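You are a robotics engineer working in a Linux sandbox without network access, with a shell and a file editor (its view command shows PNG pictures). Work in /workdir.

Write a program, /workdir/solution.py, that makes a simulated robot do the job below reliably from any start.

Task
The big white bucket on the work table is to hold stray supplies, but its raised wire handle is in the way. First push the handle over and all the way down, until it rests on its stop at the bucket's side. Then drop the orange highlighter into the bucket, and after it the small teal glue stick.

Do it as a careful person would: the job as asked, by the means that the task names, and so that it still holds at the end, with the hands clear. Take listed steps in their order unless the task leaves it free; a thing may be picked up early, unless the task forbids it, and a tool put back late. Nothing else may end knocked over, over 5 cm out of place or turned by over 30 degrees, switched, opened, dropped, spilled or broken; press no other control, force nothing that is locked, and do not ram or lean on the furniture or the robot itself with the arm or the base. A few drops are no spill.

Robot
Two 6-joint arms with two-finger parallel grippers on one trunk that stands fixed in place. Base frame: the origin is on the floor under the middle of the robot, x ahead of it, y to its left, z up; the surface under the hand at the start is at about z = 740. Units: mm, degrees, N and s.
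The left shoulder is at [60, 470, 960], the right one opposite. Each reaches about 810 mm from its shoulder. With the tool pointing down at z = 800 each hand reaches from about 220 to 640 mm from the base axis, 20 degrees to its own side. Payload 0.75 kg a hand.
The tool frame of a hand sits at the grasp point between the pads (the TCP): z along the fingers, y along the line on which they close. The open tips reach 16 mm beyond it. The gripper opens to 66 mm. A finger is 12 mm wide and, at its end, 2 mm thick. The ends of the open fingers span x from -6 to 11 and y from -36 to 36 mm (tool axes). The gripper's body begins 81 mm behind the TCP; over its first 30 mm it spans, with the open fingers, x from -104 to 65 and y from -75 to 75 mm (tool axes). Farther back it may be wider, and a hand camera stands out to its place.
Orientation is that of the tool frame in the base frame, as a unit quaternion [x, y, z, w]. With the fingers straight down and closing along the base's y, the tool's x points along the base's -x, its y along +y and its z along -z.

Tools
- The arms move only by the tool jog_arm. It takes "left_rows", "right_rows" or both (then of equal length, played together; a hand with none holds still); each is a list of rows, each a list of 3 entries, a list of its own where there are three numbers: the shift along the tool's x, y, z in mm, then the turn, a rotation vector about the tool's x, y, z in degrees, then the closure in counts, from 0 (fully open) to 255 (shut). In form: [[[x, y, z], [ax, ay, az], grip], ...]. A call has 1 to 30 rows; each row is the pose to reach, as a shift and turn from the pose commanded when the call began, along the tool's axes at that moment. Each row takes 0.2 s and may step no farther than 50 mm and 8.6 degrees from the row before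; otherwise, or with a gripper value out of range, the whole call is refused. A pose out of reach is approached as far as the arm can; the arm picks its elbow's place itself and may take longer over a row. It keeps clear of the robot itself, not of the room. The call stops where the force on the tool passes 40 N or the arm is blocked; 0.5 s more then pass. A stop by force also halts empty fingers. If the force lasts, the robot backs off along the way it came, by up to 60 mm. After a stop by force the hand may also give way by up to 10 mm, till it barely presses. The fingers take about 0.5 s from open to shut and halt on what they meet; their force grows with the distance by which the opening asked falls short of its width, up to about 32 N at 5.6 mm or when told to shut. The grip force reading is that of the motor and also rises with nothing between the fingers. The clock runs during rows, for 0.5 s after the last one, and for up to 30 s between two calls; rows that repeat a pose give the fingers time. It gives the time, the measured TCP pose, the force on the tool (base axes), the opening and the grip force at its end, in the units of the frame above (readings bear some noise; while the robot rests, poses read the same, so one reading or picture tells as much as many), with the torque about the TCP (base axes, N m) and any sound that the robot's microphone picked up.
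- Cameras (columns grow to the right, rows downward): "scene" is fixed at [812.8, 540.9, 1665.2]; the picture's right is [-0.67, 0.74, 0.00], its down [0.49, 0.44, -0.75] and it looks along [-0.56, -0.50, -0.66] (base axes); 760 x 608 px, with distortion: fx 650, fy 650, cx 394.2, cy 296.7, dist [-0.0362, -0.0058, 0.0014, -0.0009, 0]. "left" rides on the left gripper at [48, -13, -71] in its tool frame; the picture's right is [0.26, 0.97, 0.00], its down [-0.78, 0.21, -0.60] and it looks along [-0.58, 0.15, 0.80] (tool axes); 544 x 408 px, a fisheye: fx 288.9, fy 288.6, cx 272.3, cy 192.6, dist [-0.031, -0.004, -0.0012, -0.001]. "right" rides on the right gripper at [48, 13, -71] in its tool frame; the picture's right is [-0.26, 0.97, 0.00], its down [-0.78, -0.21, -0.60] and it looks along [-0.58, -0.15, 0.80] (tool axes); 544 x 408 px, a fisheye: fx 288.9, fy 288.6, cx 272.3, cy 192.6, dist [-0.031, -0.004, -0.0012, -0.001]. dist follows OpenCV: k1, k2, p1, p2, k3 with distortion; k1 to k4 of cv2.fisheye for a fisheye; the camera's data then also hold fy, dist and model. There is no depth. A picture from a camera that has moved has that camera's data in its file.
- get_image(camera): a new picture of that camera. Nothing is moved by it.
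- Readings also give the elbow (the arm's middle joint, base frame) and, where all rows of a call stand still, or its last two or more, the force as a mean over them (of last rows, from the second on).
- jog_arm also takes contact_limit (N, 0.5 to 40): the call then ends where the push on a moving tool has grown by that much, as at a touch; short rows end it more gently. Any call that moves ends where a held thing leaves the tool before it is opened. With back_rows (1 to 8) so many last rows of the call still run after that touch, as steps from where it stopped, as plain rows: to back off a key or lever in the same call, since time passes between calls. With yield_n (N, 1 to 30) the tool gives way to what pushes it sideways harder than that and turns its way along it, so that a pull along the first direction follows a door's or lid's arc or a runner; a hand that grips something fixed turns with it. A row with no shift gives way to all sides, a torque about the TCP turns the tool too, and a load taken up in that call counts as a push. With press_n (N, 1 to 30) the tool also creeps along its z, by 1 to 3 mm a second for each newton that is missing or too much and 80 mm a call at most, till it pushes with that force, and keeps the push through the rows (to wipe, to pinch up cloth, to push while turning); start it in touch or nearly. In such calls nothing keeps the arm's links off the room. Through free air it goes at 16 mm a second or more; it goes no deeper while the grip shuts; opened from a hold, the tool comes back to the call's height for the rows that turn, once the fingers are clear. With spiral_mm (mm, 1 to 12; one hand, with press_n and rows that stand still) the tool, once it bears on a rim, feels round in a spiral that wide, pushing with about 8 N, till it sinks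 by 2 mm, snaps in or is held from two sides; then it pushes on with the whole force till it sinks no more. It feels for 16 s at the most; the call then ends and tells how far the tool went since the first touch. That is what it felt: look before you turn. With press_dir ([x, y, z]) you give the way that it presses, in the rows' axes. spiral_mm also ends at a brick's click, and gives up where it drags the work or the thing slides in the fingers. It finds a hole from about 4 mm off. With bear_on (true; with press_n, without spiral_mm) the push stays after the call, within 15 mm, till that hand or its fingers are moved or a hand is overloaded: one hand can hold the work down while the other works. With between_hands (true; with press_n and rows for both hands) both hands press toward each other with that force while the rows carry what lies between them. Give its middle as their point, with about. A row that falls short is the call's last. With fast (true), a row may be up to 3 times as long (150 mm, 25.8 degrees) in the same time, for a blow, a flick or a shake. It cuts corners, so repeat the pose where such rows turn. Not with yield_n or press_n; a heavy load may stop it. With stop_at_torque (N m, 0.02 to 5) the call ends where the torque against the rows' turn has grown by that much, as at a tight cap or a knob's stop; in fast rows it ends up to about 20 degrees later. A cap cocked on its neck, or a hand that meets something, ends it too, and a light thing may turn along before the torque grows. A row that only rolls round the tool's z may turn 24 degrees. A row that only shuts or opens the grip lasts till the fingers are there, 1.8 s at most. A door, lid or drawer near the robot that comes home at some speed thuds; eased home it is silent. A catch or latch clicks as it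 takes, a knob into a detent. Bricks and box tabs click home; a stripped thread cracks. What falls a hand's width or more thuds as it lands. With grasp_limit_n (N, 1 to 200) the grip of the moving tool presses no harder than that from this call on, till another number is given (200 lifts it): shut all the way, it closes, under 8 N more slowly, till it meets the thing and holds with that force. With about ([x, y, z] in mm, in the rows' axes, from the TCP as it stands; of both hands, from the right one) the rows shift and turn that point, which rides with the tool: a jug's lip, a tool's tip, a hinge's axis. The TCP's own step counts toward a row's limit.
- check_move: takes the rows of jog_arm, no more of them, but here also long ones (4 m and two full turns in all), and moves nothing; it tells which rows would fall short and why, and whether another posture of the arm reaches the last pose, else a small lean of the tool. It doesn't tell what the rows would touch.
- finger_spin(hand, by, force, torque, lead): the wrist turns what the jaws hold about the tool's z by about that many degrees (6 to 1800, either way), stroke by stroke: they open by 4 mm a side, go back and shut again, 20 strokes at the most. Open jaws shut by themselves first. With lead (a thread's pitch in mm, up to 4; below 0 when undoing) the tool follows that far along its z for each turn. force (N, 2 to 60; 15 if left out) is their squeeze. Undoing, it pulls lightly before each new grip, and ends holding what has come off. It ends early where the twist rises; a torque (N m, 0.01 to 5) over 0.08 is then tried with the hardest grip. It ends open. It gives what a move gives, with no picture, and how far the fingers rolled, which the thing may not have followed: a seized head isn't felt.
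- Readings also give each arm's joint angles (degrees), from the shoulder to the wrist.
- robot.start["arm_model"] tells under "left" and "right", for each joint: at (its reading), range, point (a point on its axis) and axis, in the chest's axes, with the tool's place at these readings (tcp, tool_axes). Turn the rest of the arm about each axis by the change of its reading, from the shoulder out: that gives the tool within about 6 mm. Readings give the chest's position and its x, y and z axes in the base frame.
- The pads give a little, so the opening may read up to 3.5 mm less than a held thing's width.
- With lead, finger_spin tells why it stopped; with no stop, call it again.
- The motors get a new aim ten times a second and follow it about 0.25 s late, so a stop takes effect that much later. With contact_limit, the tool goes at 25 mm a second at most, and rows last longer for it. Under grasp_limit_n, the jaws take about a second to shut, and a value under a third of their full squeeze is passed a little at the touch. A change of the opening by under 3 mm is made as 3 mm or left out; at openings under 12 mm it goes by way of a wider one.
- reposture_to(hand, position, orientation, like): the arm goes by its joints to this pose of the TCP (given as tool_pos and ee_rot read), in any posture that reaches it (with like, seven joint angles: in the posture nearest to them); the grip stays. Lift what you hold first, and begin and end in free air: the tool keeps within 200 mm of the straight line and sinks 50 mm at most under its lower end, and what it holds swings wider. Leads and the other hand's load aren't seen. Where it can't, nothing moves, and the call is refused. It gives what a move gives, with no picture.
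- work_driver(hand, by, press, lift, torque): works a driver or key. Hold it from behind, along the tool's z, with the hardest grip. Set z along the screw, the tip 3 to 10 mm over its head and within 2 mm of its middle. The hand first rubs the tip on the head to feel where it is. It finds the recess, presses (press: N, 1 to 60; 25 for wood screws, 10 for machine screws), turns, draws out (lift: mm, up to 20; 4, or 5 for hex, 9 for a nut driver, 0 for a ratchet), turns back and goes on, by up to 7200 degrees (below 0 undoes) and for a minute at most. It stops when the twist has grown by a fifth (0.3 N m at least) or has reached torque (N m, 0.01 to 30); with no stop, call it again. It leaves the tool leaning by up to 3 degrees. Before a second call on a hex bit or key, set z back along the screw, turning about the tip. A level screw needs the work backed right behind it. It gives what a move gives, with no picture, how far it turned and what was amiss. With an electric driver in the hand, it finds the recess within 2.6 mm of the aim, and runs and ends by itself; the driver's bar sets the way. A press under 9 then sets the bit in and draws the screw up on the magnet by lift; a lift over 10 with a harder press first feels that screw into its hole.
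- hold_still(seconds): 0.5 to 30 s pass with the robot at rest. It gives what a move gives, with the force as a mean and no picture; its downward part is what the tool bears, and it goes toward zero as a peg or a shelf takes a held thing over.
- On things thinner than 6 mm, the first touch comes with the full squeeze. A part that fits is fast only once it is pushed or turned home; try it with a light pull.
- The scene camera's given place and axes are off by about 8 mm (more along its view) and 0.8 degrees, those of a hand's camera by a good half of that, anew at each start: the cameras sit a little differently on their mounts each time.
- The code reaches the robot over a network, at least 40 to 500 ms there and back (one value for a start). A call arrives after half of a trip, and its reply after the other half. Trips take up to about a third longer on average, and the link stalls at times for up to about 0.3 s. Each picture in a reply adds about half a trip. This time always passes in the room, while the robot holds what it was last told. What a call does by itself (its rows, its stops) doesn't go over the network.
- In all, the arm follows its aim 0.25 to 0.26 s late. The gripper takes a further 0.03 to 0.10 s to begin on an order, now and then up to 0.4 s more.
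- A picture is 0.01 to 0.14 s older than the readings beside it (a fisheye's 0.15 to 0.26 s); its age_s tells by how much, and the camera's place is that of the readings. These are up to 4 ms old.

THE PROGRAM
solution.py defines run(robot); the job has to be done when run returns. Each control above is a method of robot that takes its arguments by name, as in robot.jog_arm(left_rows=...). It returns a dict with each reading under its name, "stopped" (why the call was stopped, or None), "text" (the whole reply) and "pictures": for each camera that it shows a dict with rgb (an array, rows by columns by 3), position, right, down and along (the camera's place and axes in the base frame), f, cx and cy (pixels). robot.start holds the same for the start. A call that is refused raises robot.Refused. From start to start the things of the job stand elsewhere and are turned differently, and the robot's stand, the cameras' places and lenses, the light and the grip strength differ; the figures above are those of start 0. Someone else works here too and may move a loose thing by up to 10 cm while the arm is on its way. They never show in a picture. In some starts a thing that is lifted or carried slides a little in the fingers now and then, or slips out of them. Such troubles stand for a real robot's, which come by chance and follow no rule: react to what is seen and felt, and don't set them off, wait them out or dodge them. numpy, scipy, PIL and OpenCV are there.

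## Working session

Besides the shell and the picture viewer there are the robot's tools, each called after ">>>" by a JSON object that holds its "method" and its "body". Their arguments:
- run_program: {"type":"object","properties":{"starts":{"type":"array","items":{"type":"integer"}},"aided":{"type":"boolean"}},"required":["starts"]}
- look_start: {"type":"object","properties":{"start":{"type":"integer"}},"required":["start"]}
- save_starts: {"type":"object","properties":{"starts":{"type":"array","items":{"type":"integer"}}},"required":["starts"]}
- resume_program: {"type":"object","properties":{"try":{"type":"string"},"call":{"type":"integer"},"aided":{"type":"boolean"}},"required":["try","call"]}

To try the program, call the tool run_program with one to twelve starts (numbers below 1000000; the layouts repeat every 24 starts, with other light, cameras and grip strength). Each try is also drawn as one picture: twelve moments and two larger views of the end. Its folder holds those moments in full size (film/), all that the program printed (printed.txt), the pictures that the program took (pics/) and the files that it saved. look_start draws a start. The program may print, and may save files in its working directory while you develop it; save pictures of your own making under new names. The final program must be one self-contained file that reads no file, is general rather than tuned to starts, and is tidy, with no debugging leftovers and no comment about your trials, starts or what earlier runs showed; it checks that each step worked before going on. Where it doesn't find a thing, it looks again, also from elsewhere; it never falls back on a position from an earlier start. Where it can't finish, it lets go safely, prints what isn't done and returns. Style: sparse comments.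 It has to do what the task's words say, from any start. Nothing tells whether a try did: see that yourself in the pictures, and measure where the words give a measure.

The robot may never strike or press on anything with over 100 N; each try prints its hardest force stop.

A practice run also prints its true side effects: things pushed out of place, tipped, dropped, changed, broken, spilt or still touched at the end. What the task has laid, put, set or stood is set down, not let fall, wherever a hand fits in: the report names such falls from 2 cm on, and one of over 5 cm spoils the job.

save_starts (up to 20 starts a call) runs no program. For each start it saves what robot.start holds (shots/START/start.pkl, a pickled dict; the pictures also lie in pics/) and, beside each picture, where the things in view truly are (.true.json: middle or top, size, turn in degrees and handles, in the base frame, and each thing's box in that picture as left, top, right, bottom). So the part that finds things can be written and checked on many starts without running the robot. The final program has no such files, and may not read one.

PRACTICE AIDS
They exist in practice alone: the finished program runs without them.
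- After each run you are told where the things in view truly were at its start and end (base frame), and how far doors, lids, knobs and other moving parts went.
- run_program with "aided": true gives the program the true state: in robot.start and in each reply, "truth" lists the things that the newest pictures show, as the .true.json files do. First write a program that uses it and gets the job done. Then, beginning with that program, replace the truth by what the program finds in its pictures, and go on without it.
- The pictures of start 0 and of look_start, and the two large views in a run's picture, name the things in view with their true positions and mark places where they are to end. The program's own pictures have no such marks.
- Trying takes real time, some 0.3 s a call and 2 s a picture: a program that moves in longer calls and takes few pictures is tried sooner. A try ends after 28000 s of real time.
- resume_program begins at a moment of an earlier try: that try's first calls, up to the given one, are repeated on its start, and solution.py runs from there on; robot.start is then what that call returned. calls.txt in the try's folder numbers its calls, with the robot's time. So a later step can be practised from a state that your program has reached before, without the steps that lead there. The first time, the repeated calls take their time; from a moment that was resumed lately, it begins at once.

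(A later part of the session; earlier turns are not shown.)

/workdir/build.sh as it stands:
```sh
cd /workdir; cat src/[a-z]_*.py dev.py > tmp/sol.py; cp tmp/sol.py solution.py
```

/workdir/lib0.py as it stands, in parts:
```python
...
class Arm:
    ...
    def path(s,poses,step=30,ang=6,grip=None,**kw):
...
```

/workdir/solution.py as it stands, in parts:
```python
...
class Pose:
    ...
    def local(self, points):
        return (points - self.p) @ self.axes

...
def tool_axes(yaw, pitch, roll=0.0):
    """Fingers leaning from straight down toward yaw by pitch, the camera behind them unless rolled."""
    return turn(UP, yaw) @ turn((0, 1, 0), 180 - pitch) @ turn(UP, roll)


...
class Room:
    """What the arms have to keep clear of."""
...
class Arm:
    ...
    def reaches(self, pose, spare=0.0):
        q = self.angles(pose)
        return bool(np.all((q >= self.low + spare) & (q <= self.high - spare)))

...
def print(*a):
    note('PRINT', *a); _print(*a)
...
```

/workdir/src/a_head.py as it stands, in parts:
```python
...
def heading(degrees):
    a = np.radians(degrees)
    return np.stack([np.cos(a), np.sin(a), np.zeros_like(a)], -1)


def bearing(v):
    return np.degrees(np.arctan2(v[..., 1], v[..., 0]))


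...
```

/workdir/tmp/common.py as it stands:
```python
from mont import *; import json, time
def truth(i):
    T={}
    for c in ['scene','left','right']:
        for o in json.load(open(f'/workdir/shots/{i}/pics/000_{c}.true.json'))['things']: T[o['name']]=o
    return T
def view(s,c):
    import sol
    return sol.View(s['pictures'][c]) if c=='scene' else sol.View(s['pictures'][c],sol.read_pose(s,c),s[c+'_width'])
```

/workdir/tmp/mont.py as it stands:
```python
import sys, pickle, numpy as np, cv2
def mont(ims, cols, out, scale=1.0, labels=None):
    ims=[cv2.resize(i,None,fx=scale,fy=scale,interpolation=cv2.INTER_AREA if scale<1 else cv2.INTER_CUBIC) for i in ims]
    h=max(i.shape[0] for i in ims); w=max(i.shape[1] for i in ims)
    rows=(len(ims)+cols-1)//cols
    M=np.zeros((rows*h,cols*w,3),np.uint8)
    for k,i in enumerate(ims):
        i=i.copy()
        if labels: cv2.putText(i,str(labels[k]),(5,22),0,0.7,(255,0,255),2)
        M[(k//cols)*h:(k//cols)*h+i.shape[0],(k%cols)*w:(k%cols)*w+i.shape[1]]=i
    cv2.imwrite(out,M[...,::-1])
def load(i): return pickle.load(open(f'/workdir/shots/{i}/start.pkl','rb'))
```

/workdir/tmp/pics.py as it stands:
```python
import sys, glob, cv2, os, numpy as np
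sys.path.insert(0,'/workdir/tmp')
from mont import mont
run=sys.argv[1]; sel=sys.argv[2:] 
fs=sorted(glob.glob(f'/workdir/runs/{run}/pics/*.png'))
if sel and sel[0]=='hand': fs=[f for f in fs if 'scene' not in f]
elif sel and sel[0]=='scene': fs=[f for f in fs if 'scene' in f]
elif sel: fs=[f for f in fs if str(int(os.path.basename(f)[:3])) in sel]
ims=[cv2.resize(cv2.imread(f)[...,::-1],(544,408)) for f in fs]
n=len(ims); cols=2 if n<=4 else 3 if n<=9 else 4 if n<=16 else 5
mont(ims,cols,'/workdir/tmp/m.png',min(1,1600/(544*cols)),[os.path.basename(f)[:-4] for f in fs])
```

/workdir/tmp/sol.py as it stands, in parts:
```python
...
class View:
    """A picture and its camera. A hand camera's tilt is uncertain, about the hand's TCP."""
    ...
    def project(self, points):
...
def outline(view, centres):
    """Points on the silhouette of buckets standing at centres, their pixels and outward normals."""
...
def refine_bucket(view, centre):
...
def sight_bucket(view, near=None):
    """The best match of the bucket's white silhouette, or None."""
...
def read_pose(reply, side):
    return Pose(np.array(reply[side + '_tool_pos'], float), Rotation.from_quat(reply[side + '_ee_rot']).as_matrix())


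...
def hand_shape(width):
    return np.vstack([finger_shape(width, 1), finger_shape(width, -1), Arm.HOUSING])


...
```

```bash
cd /workdir; sed -n 1,30p runs/006_start18/calls.txt | cut -c1-220; grep -v -e 'stops so far' -e angles -e dropped runs/006_start18/log.txt | sed -n 25,60p | cut -c1-170; python tmp/pics.py 006_start18 hand
```

```text
1 0.1 s get_image
2 0.4 s get_image
3 2.2 s jog_arm
4 7.5 s jog_arm
5 8.5 s hold_still
6 8.6 s get_image
7 15.6 s jog_arm
8 16.7 s hold_still
9 16.8 s get_image
10 19.0 s jog_arm
11 24.6 s jog_arm
12 26.0 s jog_arm
13 27.0 s jog_arm
14 31.4 s jog_arm
15 32.6 s jog_arm
16 36.8 s jog_arm
17 39.8 s jog_arm
18 40.9 s hold_still
19 41.1 s get_image
20 43.3 s jog_arm
21 44.4 s hold_still
22 44.5 s get_image
23 47.4 s jog_arm
24 52.0 s jog_arm
25 53.1 s hold_still
26 53.2 s get_image
27 53.6 s get_image
28 54.0 s get_image
29 57.0 s jog_arm
30 58.0 s hold_still
[69 112s] PRINT the orange highlighter is not where it was seen; looking again
[70 112s] found [361.2 -28.5 748.5] ax -104 L m0.71 err [18.2 -0.5 -0.5]
[73 114s] resight orange highlighter None
[73 114s] PRINT the orange highlighter is not where it was seen; looking again
[74 114s] found [361.4 -28.5 748.5] ax -104 L m0.70 err [18.4 -0.5 -0.5]
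[77 117s] resight orange highlighter [347.6 -34.5 748.5] ax 77 L m0.59 err [ 4.6 -6.5 -0.5]
[77 117s] grasp right [77.1, 0.0, 0.0, 0.0] 0
[80 120s] resight orange highlighter [343.7 -33.5 748.5] ax 76 L m0.83 err [ 0.7 -5.5 -0.5]
[82 124s] down [343.67, -33.53, 756.0] [345.5, -34.6, 757.8] [-2.0, -5.9, 4.1]
[84 125s] resight orange highlighter [342.5 -33.2 748.5] ax 76 L m0.89 err [-0.5 -5.2 -0.5]
[84 125s] offset [-0.55, 3.15, 1.3]
[85 127s] width 14.8
[89 137s] TEXT heard: thud
[89 137s] floor 0.96
[94 144s] found [503.5 186.  788.5] ax 0 S m0.46 err [18.5  4.   0.5]
[98 155s] resight teal glue stick [483.1 183.6 788.5] ax 0 S m0.76 err [-1.9  1.6  0.5]
[98 155s] grasp left [-34.1, 0.0, 0.0, 0.0] 191
[102 159s] resight teal glue stick [484.9 182.2 788.5] ax 0 S m0.71 err [-0.1  0.2  0.5]
[106 164s] down [484.91, 182.16, 812.0] [483.5, 183.2, 810.2] [-14.6, 8.8, -0.4]
[108 165s] resight teal glue stick [487.5 182.3 788.5] ax 0 S m0.85 err [2.5 0.3 0.5]
[108 165s] offset [-3.4, 1.48, -1.49]
[109 166s] width 23.7
[114 175s] set down [327.35, -37.58, 810.9] [327.2, -37.9, 809.6] [3.4, -6.1, 5.9]
[118 185s] found [336.4 -50.3 788.5] ax 0 S m0.60 err [15.4 -5.3  0.5]
[121 191s] resight teal glue stick [323.7 -48.9 788.5] ax 0 S m0.71 err [ 2.7 -3.9  0.5]
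[121 191s] grasp right [57.93, 0.0, 0.0, 0.0] 0
[125 195s] resight teal glue stick [322.4 -46.  788.5] ax 0 S m0.64 err [ 1.4 -1.   0.5]
[127 198s] down [322.4, -45.99, 812.0] [322.1, -45.6, 810.7] [5.0, 5.9, 4.3]
[129 199s] resight teal glue stick [318.4 -47.5 788.5] ax 0 S m0.68 err [-2.6 -2.5  0.5]
[129 199s] offset [2.47, 1.9, -2.49]
[130 201s] width 23.4
[134 212s] TEXT heard: thud
[134 212s] floor 0.96
[139 225s] cpu 8.92
```

View /workdir/tmp/m.png

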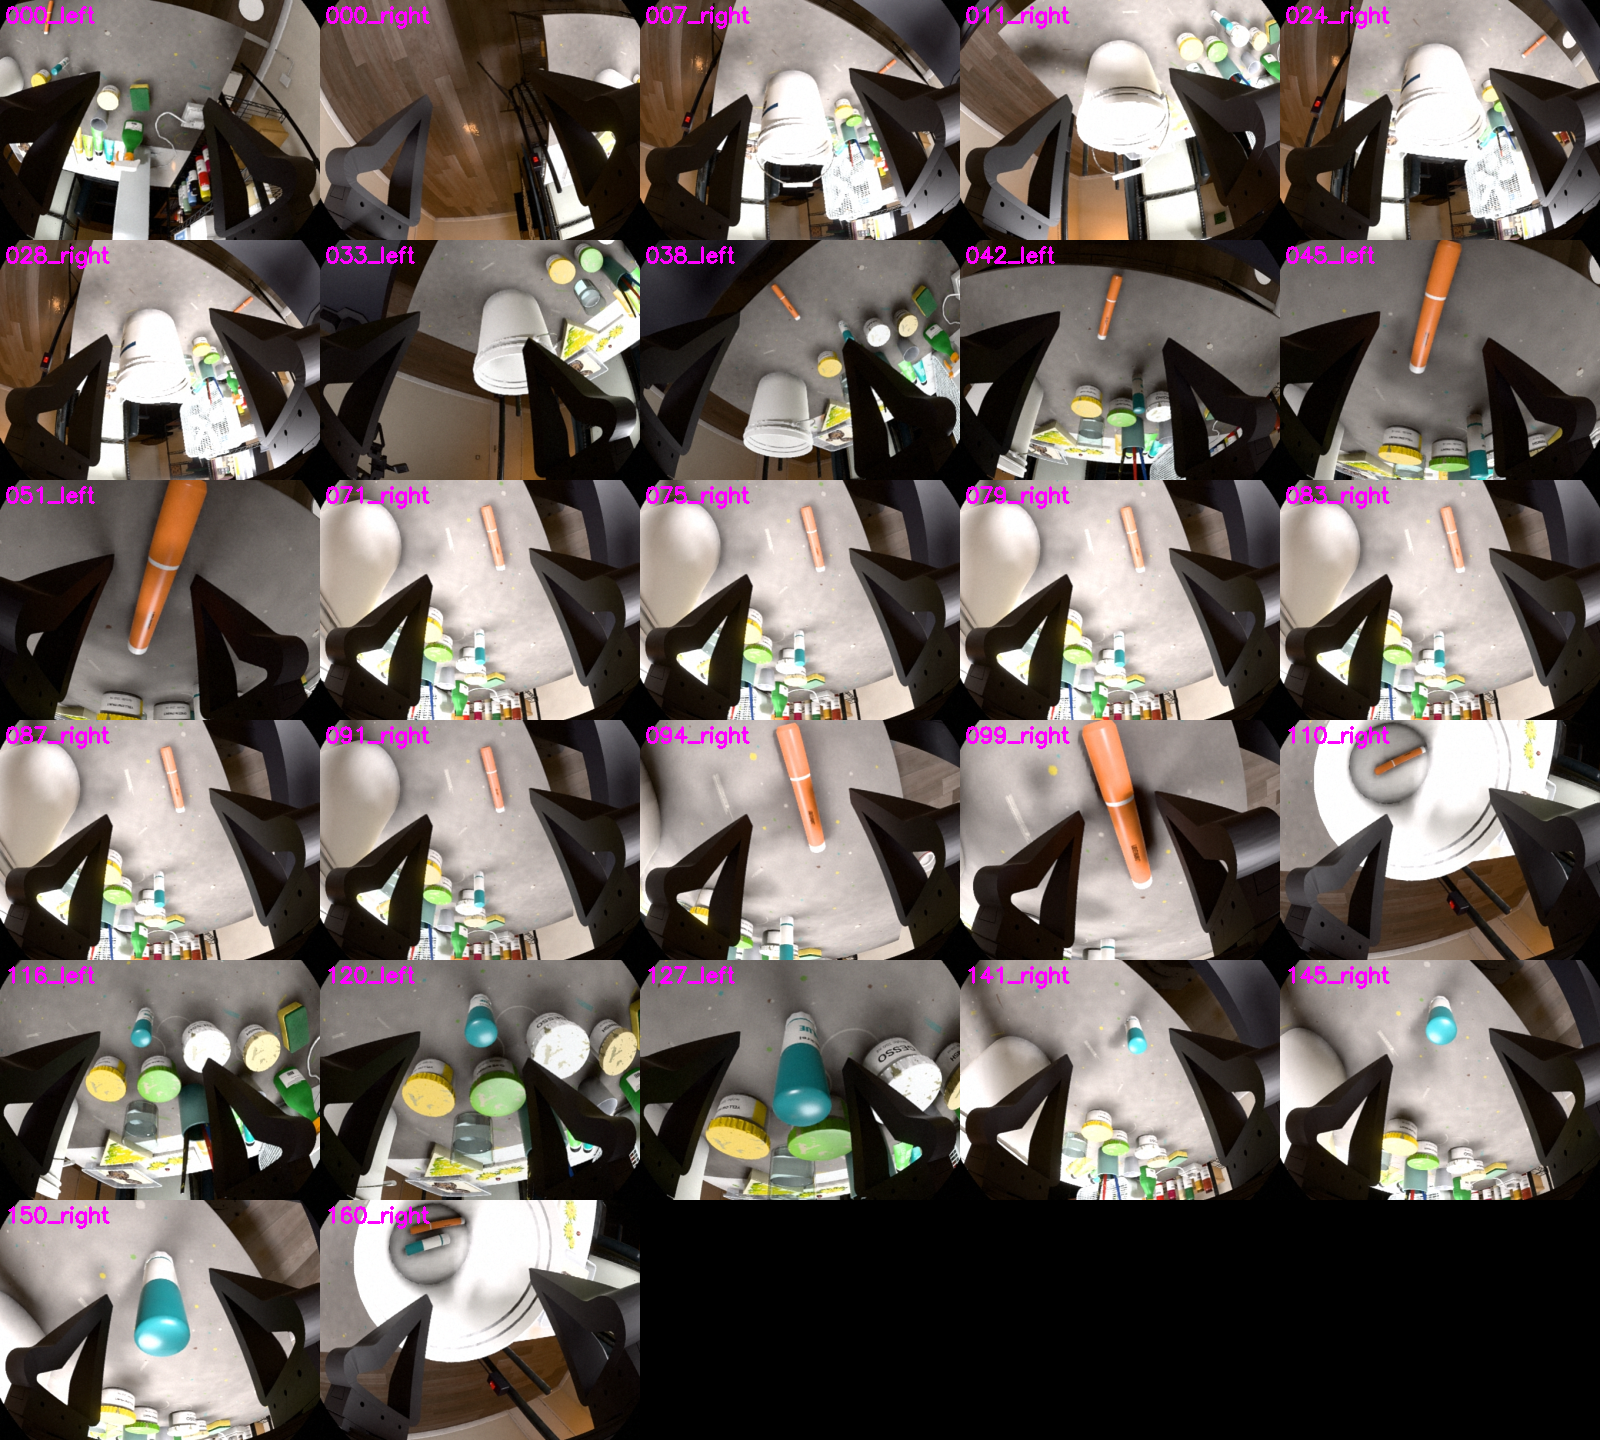

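```bash
cd /workdir; cat > tmp/probe.py <<'E'

import pickle, re
def run(robot):
    room = Room(); out = []
    for side, ys in (('left', (120, 290)), ('right', (100,))):
        arm = Arm(robot, side, room)
        for y, x, pitch, yaw in itertools.product(ys, (200, 220, 245, 275), (0, 20), range(-180, 180, 30)):
            poses = [Pose(np.array([x, y, z], float), tool_axes(yaw, pitch)) for z in np.linspace(930, 756, 30)]
            if not arm.reaches(poses[0], 2) or not arm.reaches(poses[-1], 2): continue
            rows = [[arm.aim.local(p.p).tolist(), Rotation.from_matrix(arm.aim.axes.T @ p.axes).as_rotvec(degrees=True).tolist(), 70] for p in poses]
            try:
                r = robot.check_move(**{side + '_rows': rows})
                out.append((side, x, y, yaw, pitch, r['text']))
            except robot.Refused as e:
                out.append((side, x, y, yaw, pitch, 'REFUSED ' + str(e)))
    print(len(out), list(r.keys()))
    pickle.dump(out, open('probe.pkl', 'wb'))
E
cat src/[a-e]_*.py tmp/probe.py > solution.py
```

```text
(no output)
```

>>> {"method": "run_program", "body": {"starts": [12], "aided": true}}

```text
start 12: the program ran to its end; ended at 26 s after 177 calls; force stops 0; side effects: none; picture: runs/007_start12/film.png
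truly, at the start (base frame, mm): lower bucket bail middle [449.0, -88.0, 1086.0], turned to 120.0 degrees (shut 0.0, open 120.0); highlighter middle [372.0, 160.0, 748.0], turned -59.0 degrees; gesso bucket middle [449.0, -88.0, 869.0], turned -23.0 degrees; glue stick middle [209.0, 269.0, 788.0], turned -16.0 degrees; small spray bottle trigger middle [630.0, 524.0, 920.0], turned to -0.0 degrees (shut 0.0, open 20.0); varnish pot lid middle [495.0, 460.0, 789.0], turned -90.0 degrees; gesso pot lid middle [460.0, 358.0, 789.0], turned -90.0 degrees
truly, at the end (base frame, mm): lower bucket bail middle [449.0, -88.0, 1086.0], turned to 120.0 degrees (shut 0.0, open 120.0); highlighter middle [372.0, 160.0, 748.0], turned -59.0 degrees; gesso bucket middle [449.0, -88.0, 869.0], turned -23.0 degrees; glue stick middle [209.0, 269.0, 788.0], turned -16.0 degrees; small spray bottle trigger middle [630.0, 524.0, 920.0], turned to -0.0 degrees (shut 0.0, open 20.0); varnish pot lid middle [495.0, 460.0, 789.0], turned -90.0 degrees; gesso pot lid middle [460.0, 358.0, 789.0], turned -90.0 degrees
truly, parts that move: lower bucket bail turns from 0 (shut) to 120 (open) degrees: 120 at the start, 120 to 120 on the way, 120 at the end; small spray bottle trigger turns from 0 (shut) to 20 (open) degrees: -0 at the start, -0 to -0 on the way, -0 at the end
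177 ['stopped', 'text', 'every row is in reach', 'truth', 'pictures']
```

```bash
cd /workdir; sh build.sh; cat > tmp/t9.py <<'E'
import pickle,re,sys,numpy as np
sys.path.insert(0,'/workdir/tmp')
from common import *; import sol
P=pickle.load(open('/workdir/runs/007_start12/probe.pkl','rb'))
print(set(t[-1][:40] for t in P if 'body' not in t[-1]))
print([t for t in P if 'body' in t[-1]][3][-1][:900])
zs=np.linspace(930,756,30)
tab={}
for side,x,y,yaw,pitch,t in P:
    m=re.search(r'row (\d+)[^;]*meet the robot',t)
    tab.setdefault((side,y,pitch,x),{})[yaw]=int(zs[int(m.group(1))-1]) if m else 0
for k in sorted(tab): print(k,tab[k])
E
python tmp/t9.py
```

```text
{'left hand would fall short: row 1, 2, 3,', 'every row is in reach'}
left hand would fall short: row 15, 16, 17, 18, 19, 20, 21, 22, 23, 24, 25, 26, 27, 28, 29, 30 (row 15: the arm would meet the robot's body; short by 5.0 mm and 0.0 degrees; no clear posture reaches the last pose from here)
('left', 120, 0, 200) {-180: 0, -150: 828, -120: 846, -90: 846, -60: 846, -30: 846, 0: 786, 30: 846, 60: 846, 90: 846, 150: 0}
('left', 120, 0, 220) {-180: 0, -150: 792, -120: 816, -90: 822, -60: 822, -30: 792, 0: 762, 30: 792, 60: 822, 90: 822, 150: 0}
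('left', 120, 0, 245) {-180: 0, -150: 0, -120: 756, -90: 756, -60: 756, -30: 0, 0: 0, 30: 0, 60: 756, 90: 756, 150: 0}
('left', 120, 0, 275) {-180: 0, -150: 0, -120: 0, -90: 0, -60: 0, -30: 0, 0: 0, 30: 0, 60: 0, 90: 0, 150: 0}
('left', 120, 20, 200) {-180: 0, -150: 834, -120: 846, -30: 834, 0: 810, 30: 840, 60: 846, 90: 846, 150: 0}
('left', 120, 20, 220) {-180: 0, -150: 0, -120: 810, -90: 822, -30: 810, 0: 780, 30: 810, 60: 828, 90: 822, 150: 0}
('left', 120, 20, 245) {-180: 0, -150: 0, -120: 0, -90: 768, -30: 780, 0: 780, 30: 774, 60: 792, 90: 768, 150: 0}
('left', 120, 20, 275) {-180: 0, -150: 0, -120: 0, -90: 0, -30: 0, 0: 0, 30: 0, 60: 0, 90: 0, 150: 0}
('left', 290, 0, 200) {-180: 0, -150: 828, -120: 846, -90: 846, -60: 846, -30: 840, 0: 786, 30: 840, 60: 846, 90: 846, 150: 0}
('left', 290, 0, 220) {-180: 0, -150: 792, -120: 816, -90: 822, -60: 816, -30: 792, 0: 756, 30: 792, 60: 816, 90: 822, 120: 816, 150: 0}
('left', 290, 0, 245) {-180: 0, -150: 0, -120: 756, -90: 756, -60: 756, -30: 0, 0: 0, 30: 0, 60: 756, 90: 756, 120: 756, 150: 0}
('left', 290, 0, 275) {-180: 0, -150: 0, -120: 0, -90: 0, -60: 0, -30: 0, 0: 0, 30: 0, 60: 0, 90: 0, 120: 0}
('left', 290, 20, 200) {-180: 0, -150: 834, -120: 846, 0: 810, 30: 840, 60: 846, 90: 846}
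('left', 290, 20, 220) {-180: 0, -150: 0, -120: 810, 0: 780, 30: 810, 60: 822, 90: 822}
('left', 290, 20, 245) {-180: 0, -150: 0, -120: 0, -90: 768, 0: 780, 30: 774, 60: 792, 90: 768}
('left', 290, 20, 275) {-180: 0, -150: 0, -120: 0, -90: 0, 0: 0, 30: 0, 60: 0, 90: 0}
('right', 100, 20, 200) {0: 804, 30: 828, 60: 840, 90: 840, 120: 840, 150: 834}
('right', 100, 20, 220) {30: 804, 60: 822, 90: 822, 120: 804}
('right', 100, 20, 245) {30: 774, 60: 786, 90: 756, 120: 0}
('right', 100, 20, 275) {30: 0, 60: 0, 90: 0, 120: 0}
```

```bash
cd /workdir; cat >> tmp/t9.py <<'E'
print()
def sd(pts,F,T):
    dx,dz=pts[:,0]-F,pts[:,2]-T
    return (np.hypot(np.maximum(dx,0),np.maximum(dz,0))+np.minimum(np.maximum(dx,dz),0)).min()
def shape(w):
    return sol.hand_shape(w)
for F,T in ((178,845),(170,845),(165,850),(175,855)):
    hit=[];free=[]
    for (side,y,pitch,x),d in tab.items():
        for yaw,z in d.items():
            ax=sol.tool_axes(yaw,pitch)
            pts=np.array([x,y,(z+5) or 0 if z else 756])+shape(48)@ax.T
            (hit if z else free).append((round(sd(pts,F,T),1),x,yaw,pitch))
    hit.sort(); free.sort()
    print(F,T,'hit',np.percentile([h[0] for h in hit],[0,10,50,90,100]),hit[-4:],'\n   free',free[:6])
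E
python tmp/t9.py | tail -8
```

```text
178 845 hit [-23.  -11.8  -4.    0.8   3. ] [(np.float64(2.4), 220, 90, 0), (np.float64(3.0), 245, 60, 20), (np.float64(3.0), 245, 60, 20), (np.float64(3.0), 245, 60, 20)] 
   free [(np.float64(-22.8), 200, 150, 0), (np.float64(-22.8), 200, 150, 0), (np.float64(-10.3), 200, 150, 20), (np.float64(-8.0), 220, 150, 0), (np.float64(-8.0), 220, 150, 0), (np.float64(-7.0), 200, -180, 0)]
170 845 hit [-23.   -7.5   0.8   6.7  11. ] [(np.float64(10.4), 220, 90, 0), (np.float64(10.4), 220, 90, 0), (np.float64(11.0), 245, 60, 20), (np.float64(11.0), 245, 60, 20)] 
   free [(np.float64(-14.8), 200, 150, 0), (np.float64(-14.8), 200, 150, 0), (np.float64(-8.0), 220, 150, 0), (np.float64(-8.0), 220, 150, 0), (np.float64(-7.0), 200, -180, 0), (np.float64(-7.0), 200, -180, 0)]
165 850 hit [-27.6  -4.5   3.8   9.5  14.8] [(np.float64(12.2), 220, -120, 20), (np.float64(12.2), 220, -120, 20), (np.float64(14.8), 245, 60, 20), (np.float64(14.8), 245, 60, 20)] 
   free [(np.float64(-13.0), 200, 150, 0), (np.float64(-13.0), 200, 150, 0), (np.float64(-12.0), 200, -180, 0), (np.float64(-12.0), 200, -180, 0), (np.float64(-12.0), 220, -180, 0), (np.float64(-12.0), 220, -180, 0)]
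175 855 hit [-33.  -12.6  -5.7   0.2   4.2] [(np.float64(2.2), 220, -120, 20), (np.float64(3.6), 245, 60, 20), (np.float64(4.2), 245, 60, 20), (np.float64(4.2), 245, 60, 20)] 
   free [(np.float64(-19.8), 200, 150, 0), (np.float64(-19.8), 200, 150, 0), (np.float64(-17.0), 200, -180, 0), (np.float64(-17.0), 200, -180, 0), (np.float64(-17.0), 220, -180, 0), (np.float64(-17.0), 220, -180, 0)]
```

```bash
cd /workdir; for f in runs/00[56]_*/log.txt; do echo $f; grep angles $f | python -c "
import sys,re,ast
for l in sys.stdin:
    a,b=re.findall(r'\[[0-9., ]+\]',l)[-2:]
    print(' '.join('%2d'%(100*x) for x in ast.literal_eval(a)),'| seen',[int(x) for x in ast.literal_eval(b)[::4]])"; done; cd tmp; python - <<'E'
from common import *
for i in range(24):
    T=truth(i); h,g,b=T['highlighter'],T['glue stick'],T['gesso bucket']
    if i==0: print(h,b)
    print(i,'B',b['centre'][:2],b.get('turn',b.get('yaw')),'H',h['centre'][:2],h.get('turn',h.get('yaw')),'G',g['centre'][:2])
E
```

```text
runs/005_start0/log.txt
67 69 60 50 36 26 18 21 13 18 35 17 16 10 17 10 33 35 17 21 13 14 14 12 11 | seen [82, 81, 80, 83, 85, 87, 89]
runs/006_start1/log.txt
86 78 16 13 12  8 26 32 26 24 21 22 26 27 27 26 26 25 23 22 19 10  8  5 17 | seen [39, 43, 86, 91, 94, 94, 95]
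runs/006_start12/log.txt
92 22  8  9  7  6  8 11 11  8 12 22 35 21 21 17 12 11 10  9 11 10 12 14 17 | seen [37, 50, 68, 85, 92, 94, 95]
runs/006_start17/log.txt
runs/006_start18/log.txt
14 18 16  2  0  0  0  0  0  0  0  0  0  7  8  3  8 10  8 11 17 12 16 21 40 | seen [13, 1, 0, 1, 7, 12, 31]
runs/006_start2/log.txt
90 80 74 68 39 24 40 37 17 21 28 18 14 12 12 15 25 32 15 13 23 25 28 34 21 | seen [44, 45, 82, 81, 84, 89, 94]
runs/006_start7/log.txt
71 35 28 22 30 15 22 24 18 17 18 18 17 21 18 20 24 19 20 19 27 24 21 35 16 | seen [49, 45, 57, 86, 94, 94, 95]
{'name': 'highlighter', 'centre': [387.0, 173.0, 748.0], 'size': [122.0, 17.0, 17.0], 'yaw': 169.0, 'tilt': 0, 'foot_top_z': [740.0, 757.0], 'box': [424, 22, 464, 88]} {'name': 'gesso bucket', 'centre': [494.0, -226.0, 869.0], 'size': [230.0, 224.0, 258.0], 'yaw': -145.0, 'tilt': 0, 'foot_top_z': [740.0, 998.0], 'box': [186, 87, 351, 267]}
0 B [494.0, -226.0] -145.0 H [387.0, 173.0] 169.0 G [385.0, 270.0]
1 B [514.0, -304.0] -81.0 H [367.0, -115.0] 38.0 G [436.0, 45.0]
2 B [537.0, -175.0] -155.0 H [304.0, 123.0] -21.0 G [336.0, 251.0]
3 B [418.0, -146.0] -171.0 H [265.0, 173.0] -133.0 G [338.0, 309.0]
4 B [456.0, -195.0] 115.0 H [296.0, 211.0] -79.0 G [354.0, 87.0]
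5 B [477.0, -131.0] -59.0 H [315.0, 105.0] 127.0 G [315.0, 364.0]
6 B [444.0, -203.0] -124.0 H [377.0, 120.0] 66.0 G [326.0, 250.0]
7 B [462.0, -109.0] 130.0 H [289.0, 159.0] 14.0 G [220.0, 245.0]
8 B [535.0, -206.0] 158.0 H [375.0, 60.0] 121.0 G [450.0, 203.0]
9 B [485.0, -367.0] 134.0 H [316.0, -105.0] 106.0 G [427.0, 129.0]
10 B [511.0, -261.0] 82.0 H [289.0, 48.0] -8.0 G [388.0, 218.0]
11 B [575.0, -206.0] 82.0 H [363.0, -22.0] 87.0 G [451.0, 272.0]
12 B [449.0, -88.0] -23.0 H [372.0, 160.0] -59.0 G [209.0, 269.0]
13 B [455.0, -189.0] 63.0 H [277.0, 81.0] 118.0 G [434.0, 335.0]
14 B [496.0, -316.0] 113.0 H [386.0, -43.0] 65.0 G [367.0, 249.0]
15 B [513.0, -142.0] -123.0 H [244.0, 135.0] 142.0 G [381.0, 247.0]
16 B [567.0, -295.0] 92.0 H [268.0, 78.0] 92.0 G [332.0, 109.0]
17 B [565.0, -49.0] -83.0 H [468.0, 166.0] -49.0 G [360.0, 341.0]
18 B [579.0, -166.0] 110.0 H [322.0, 102.0] 172.0 G [485.0, 182.0]
19 B [580.0, -154.0] 81.0 H [411.0, 81.0] -118.0 G [343.0, 172.0]
20 B [497.0, -43.0] -124.0 H [266.0, 158.0] 178.0 G [332.0, 362.0]
21 B [457.0, -58.0] -88.0 H [281.0, 163.0] 138.0 G [436.0, 259.0]
22 B [394.0, -181.0] -78.0 H [217.0, 58.0] -67.0 G [256.0, 251.0]
23 B [412.0, -155.0] -46.0 H [243.0, 156.0] 162.0 G [275.0, 266.0]
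```

```bash
cd /workdir; cat >> tmp/common.py <<'E'
import glob, os
def recs(pattern='*'):
    import sol
    for f in sorted(glob.glob(f'/workdir/runs/{pattern}/rec.pkl')):
        name=f.split('/')[-2]
        for r in pickle.load(open(f,'rb')):
            r['run']=name
            yield r
def rview(r):
    import sol
    pic=dict(r['pic']); pic['rgb']=cv2.imdecode(pic['rgb'],1); c=r['cam']
    return sol.View(pic) if c=='scene' else sol.View(pic,sol.read_pose(r['read'],c),r['read'][c+'_width'])
def side_view(r):
    return r['cam']!='scene' and r['read'][r['cam']+'_tool_pos'][2]>1120
E
cat > tmp/t10.py <<'E'
from common import *; import sol
np.set_printoptions(precision=1,suppress=True)
ims=[];labs=[]
for r in recs(sys.argv[1] if len(sys.argv)>1 else '*'):
    if not side_view(r): continue
    v=rview(r); c=np.array(r['truth']['gesso bucket']['centre'])*[1,1,0]
    good=sol.refine_bucket(v,c)
    s=sol.sight_bucket(v,c)
    print(r['run'],r['n'],r['cam'],'tone %.2f'%v.tone,'at truth %.2f'%good.support,good.centre-c,'| found',s and ('%.2f'%s.support,s.centre-c))
    if good.support<0.5:
        im=v.rgb.copy()
        for p in sol.outline(good.view,good.centre)[1]: cv2.circle(im,tuple(int(x) for x in p),1,(255,0,0),-1)
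        ims.append(im); labs.append(f"{r['run']} {r['n']} {good.support:.2f}")
if ims: mont(ims[:12],4,'m.png',0.75,labs)
E
cd tmp; python t10.py
```

```text
005_start0 6 right tone 0.58 at truth 0.28 [1.6 1.6 0. ] | found None
005_start0 9 right tone 0.66 at truth 0.29 [-9.1 46.   0. ] | found None
005_start0 13 right tone 0.62 at truth 0.63 [12.   1.3  0. ] | found None
005_start0 17 right tone 0.67 at truth 0.15 [-5.   8.1  0. ] | found ('0.70', array([ -2.4, -26.8,   0. ]))
005_start0 30 right tone 0.63 at truth 0.32 [28.7 -8.   0. ] | found None
005_start0 33 right tone 0.67 at truth 0.29 [20.2  4.   0. ] | found None
005_start0 37 left tone 0.51 at truth 0.73 [ 4.1 24.8  0. ] | found ('0.85', array([17.3, 23.6,  0. ]))
006_start1 6 right tone 0.47 at truth 0.83 [ 6.4 -8.4  0. ] | found ('0.82', array([ 6.4, -8.2,  0. ]))
006_start1 14 right tone 0.48 at truth 0.81 [ 6.8 -7.7  0. ] | found ('0.83', array([ 7.6, -8.5,  0. ]))
006_start1 22 right tone 0.48 at truth 0.83 [ 7.1 -8.4  0. ] | found ('0.82', array([ 7.7, -8.6,  0. ]))
006_start1 32 right tone 0.49 at truth 0.33 [-17.9   7.6   0. ] | found None
006_start1 35 right tone 0.48 at truth 0.31 [-18.2 -24.6   0. ] | found None
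006_start1 39 left tone 0.46 at truth 0.87 [ 4.9 21.   0. ] | found ('0.87', array([ 5.3, 22.1,  0. ]))
006_start12 6 right tone 0.45 at truth 0.58 [ 28.1 -34.3   0. ] | found None
006_start12 9 right tone 0.45 at truth 0.48 [18.4 10.7  0. ] | found None
006_start12 13 left tone 0.44 at truth 0.80 [ 8.2 16.6  0. ] | found ('0.80', array([ 8.4, 16.4,  0. ]))
006_start12 24 right tone 0.47 at truth 0.51 [25.4 31.1  0. ] | found None
006_start12 28 left tone 0.46 at truth 0.82 [10.3 12.6  0. ] | found ('0.80', array([10.6, 12.5,  0. ]))
006_start17 6 right tone 0.58 at truth 0.24 [-36.5  -2.2   0. ] | found ('0.51', array([18.4, -9.5,  0. ]))
006_start17 15 right tone 0.58 at truth 0.27 [-17.4  -7.4   0. ] | found None
006_start17 19 left tone 0.48 at truth 0.80 [ 6.1 -1.9  0. ] | found ('0.83', array([ 6.5, -3.1,  0. ]))
006_start17 23 right tone 0.60 at truth 0.25 [-12.4   5.8   0. ] | found ('0.60', array([19. , -9.4,  0. ]))
006_start17 31 right tone 0.60 at truth 0.28 [-15.1  -4.    0. ] | found None
006_start17 35 left tone 0.48 at truth 0.81 [ 5.6 -3.3  0. ] | found ('0.80', array([ 4.9, -1.3,  0. ]))
006_start17 39 right tone 0.56 at truth 0.20 [-9.2 13.9  0. ] | found ('0.56', array([ 18.5, -10. ,   0. ]))
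006_start17 47 right tone 0.58 at truth 0.26 [10.2 12.6  0. ] | found None
006_start17 50 right tone 0.55 at truth 0.24 [-26.   2.   0.] | found ('0.60', array([17.9, -8.1,  0. ]))
006_start18 6 right tone 0.68 at truth 0.43 [ 13.  -16.6   0. ] | found None
006_start18 9 right tone 0.67 at truth 0.69 [-4.6  0.7  0. ] | found ('0.66', array([-5.2,  1.1,  0. ]))
006_start18 19 right tone 0.71 at truth 0.22 [-7.8 -5.7  0. ] | found None
006_start18 22 right tone 0.69 at truth 0.31 [ 11.8 -16.7   0. ] | found None
006_start18 26 left tone 0.46 at truth 0.66 [ 1.1 18.3  0. ] | found ('0.66', array([ 0.6, 18.9,  0. ]))
006_start18 31 left tone 0.45 at truth 0.88 [ 7.7 24.1  0. ] | found ('0.89', array([ 8.1, 25.9,  0. ]))
006_start2 5 right tone 0.60 at truth 0.39 [-8.2 14.4  0. ] | found None
006_start2 8 right tone 0.58 at truth 0.60 [-6.7 10.3  0. ] | found ('0.58', array([-6.4, 10.9,  0. ]))
006_start2 18 right tone 0.57 at truth 0.50 [-8.7 15.4  0. ] | found None
006_start2 22 left tone 0.47 at truth 0.87 [ 1.6 20.4  0. ] | found ('0.87', array([ 1.3, 20.8,  0. ]))
006_start7 6 right tone 0.51 at truth 0.50 [-5.8  4.3  0. ] | found ('0.50', array([-9.3,  2. ,  0. ]))
006_start7 17 right tone 0.49 at truth 0.36 [3.1 1.7 0. ] | found None
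006_start7 21 left tone 0.57 at truth 0.85 [-6.5 -3.4  0. ] | found ('0.86', array([-6.4, -3.8,  0. ]))
```

View /workdir/tmp/m.png

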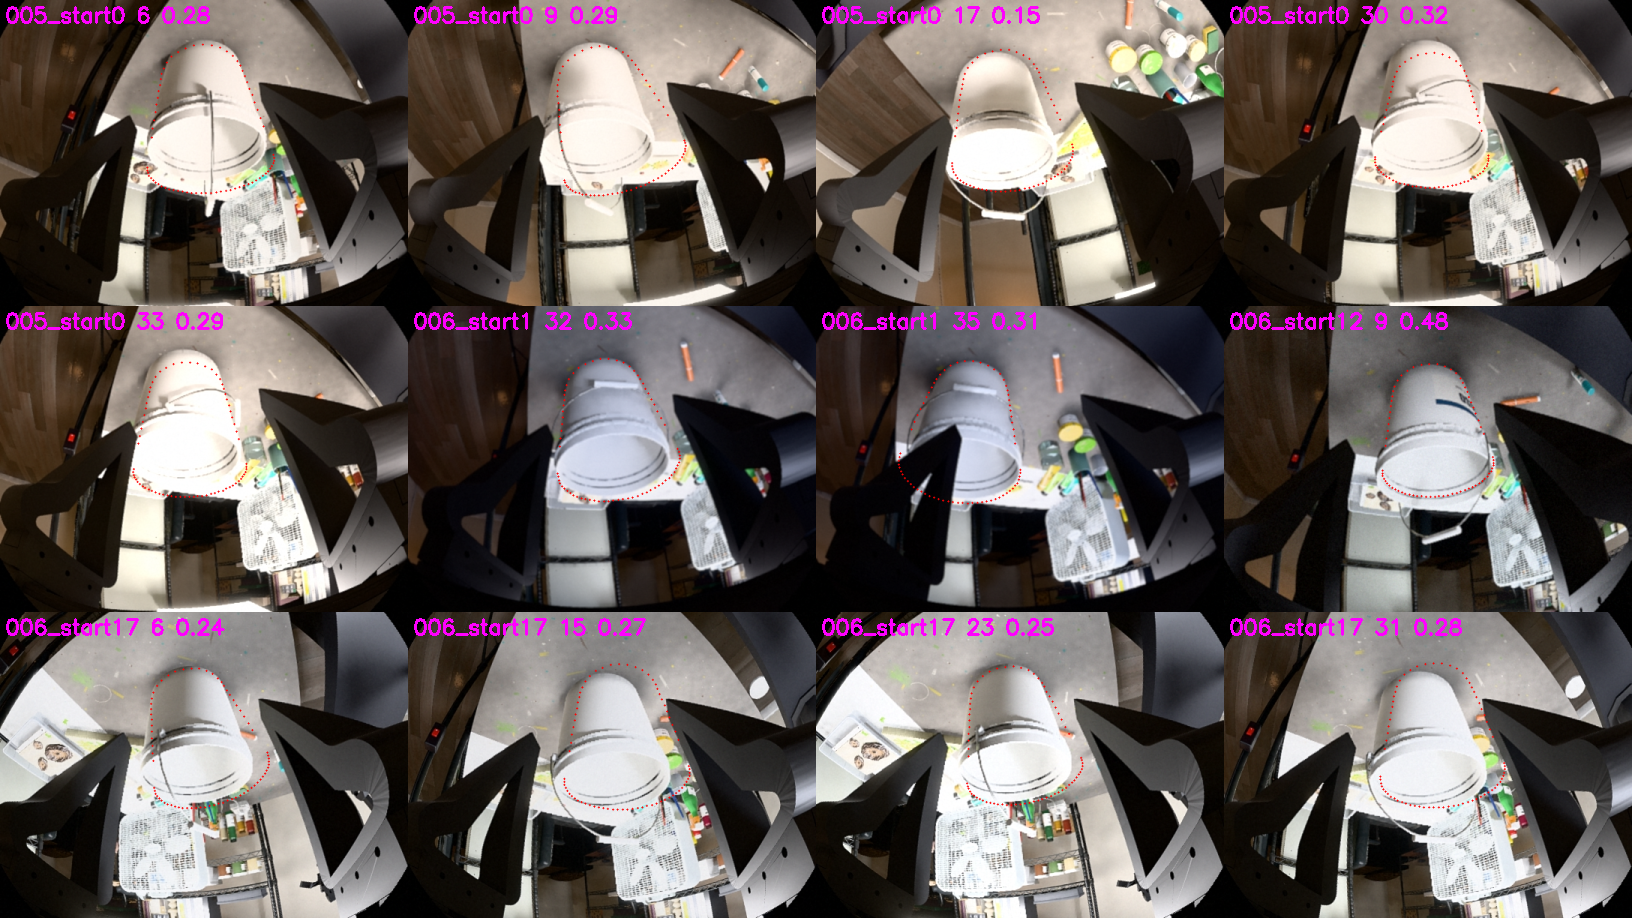

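```bash
cd /workdir/tmp; cat > t11.py <<'E'
from common import *; import sol
ims=[];labs=[];crops=[]
for r in recs():
    if not side_view(r) and r['n']>2: continue
    v=rview(r); c=np.array(r['truth']['gesso bucket']['centre'])*[1,1,0]
    s=sol.sight_bucket(v,c)
    if not s or s.support<0.78: continue
    f=sol.bearing(s.view.position-s.centre)
    z=np.arange(1005,915,-0.5)[:,None,None]
    row=[]
    for az,rad in ((np.linspace(110,250,280),106),(np.linspace(-70,70,280),111)):
        p=s.centre+rad*sol.heading(f+az)+sol.UP*z
        px=s.view.project(p).astype(np.float32)
        im=cv2.remap(v.rgb,px[...,0],px[...,1],cv2.INTER_CUBIC)
        for zz in range(920,1001,10): cv2.line(im,(0,int((1005-zz)*2)),(8 if zz%50 else 18,int((1005-zz)*2)),(255,0,0),1)
        row.append(im)
    ims.append(np.hstack(row)); labs.append(f"   {r['run'][4:]} {r['n']} {r['cam']}")
mont(ims[:18],3,'m.png',1,labs)
E
python t11.py
```

```text
(no output)
```

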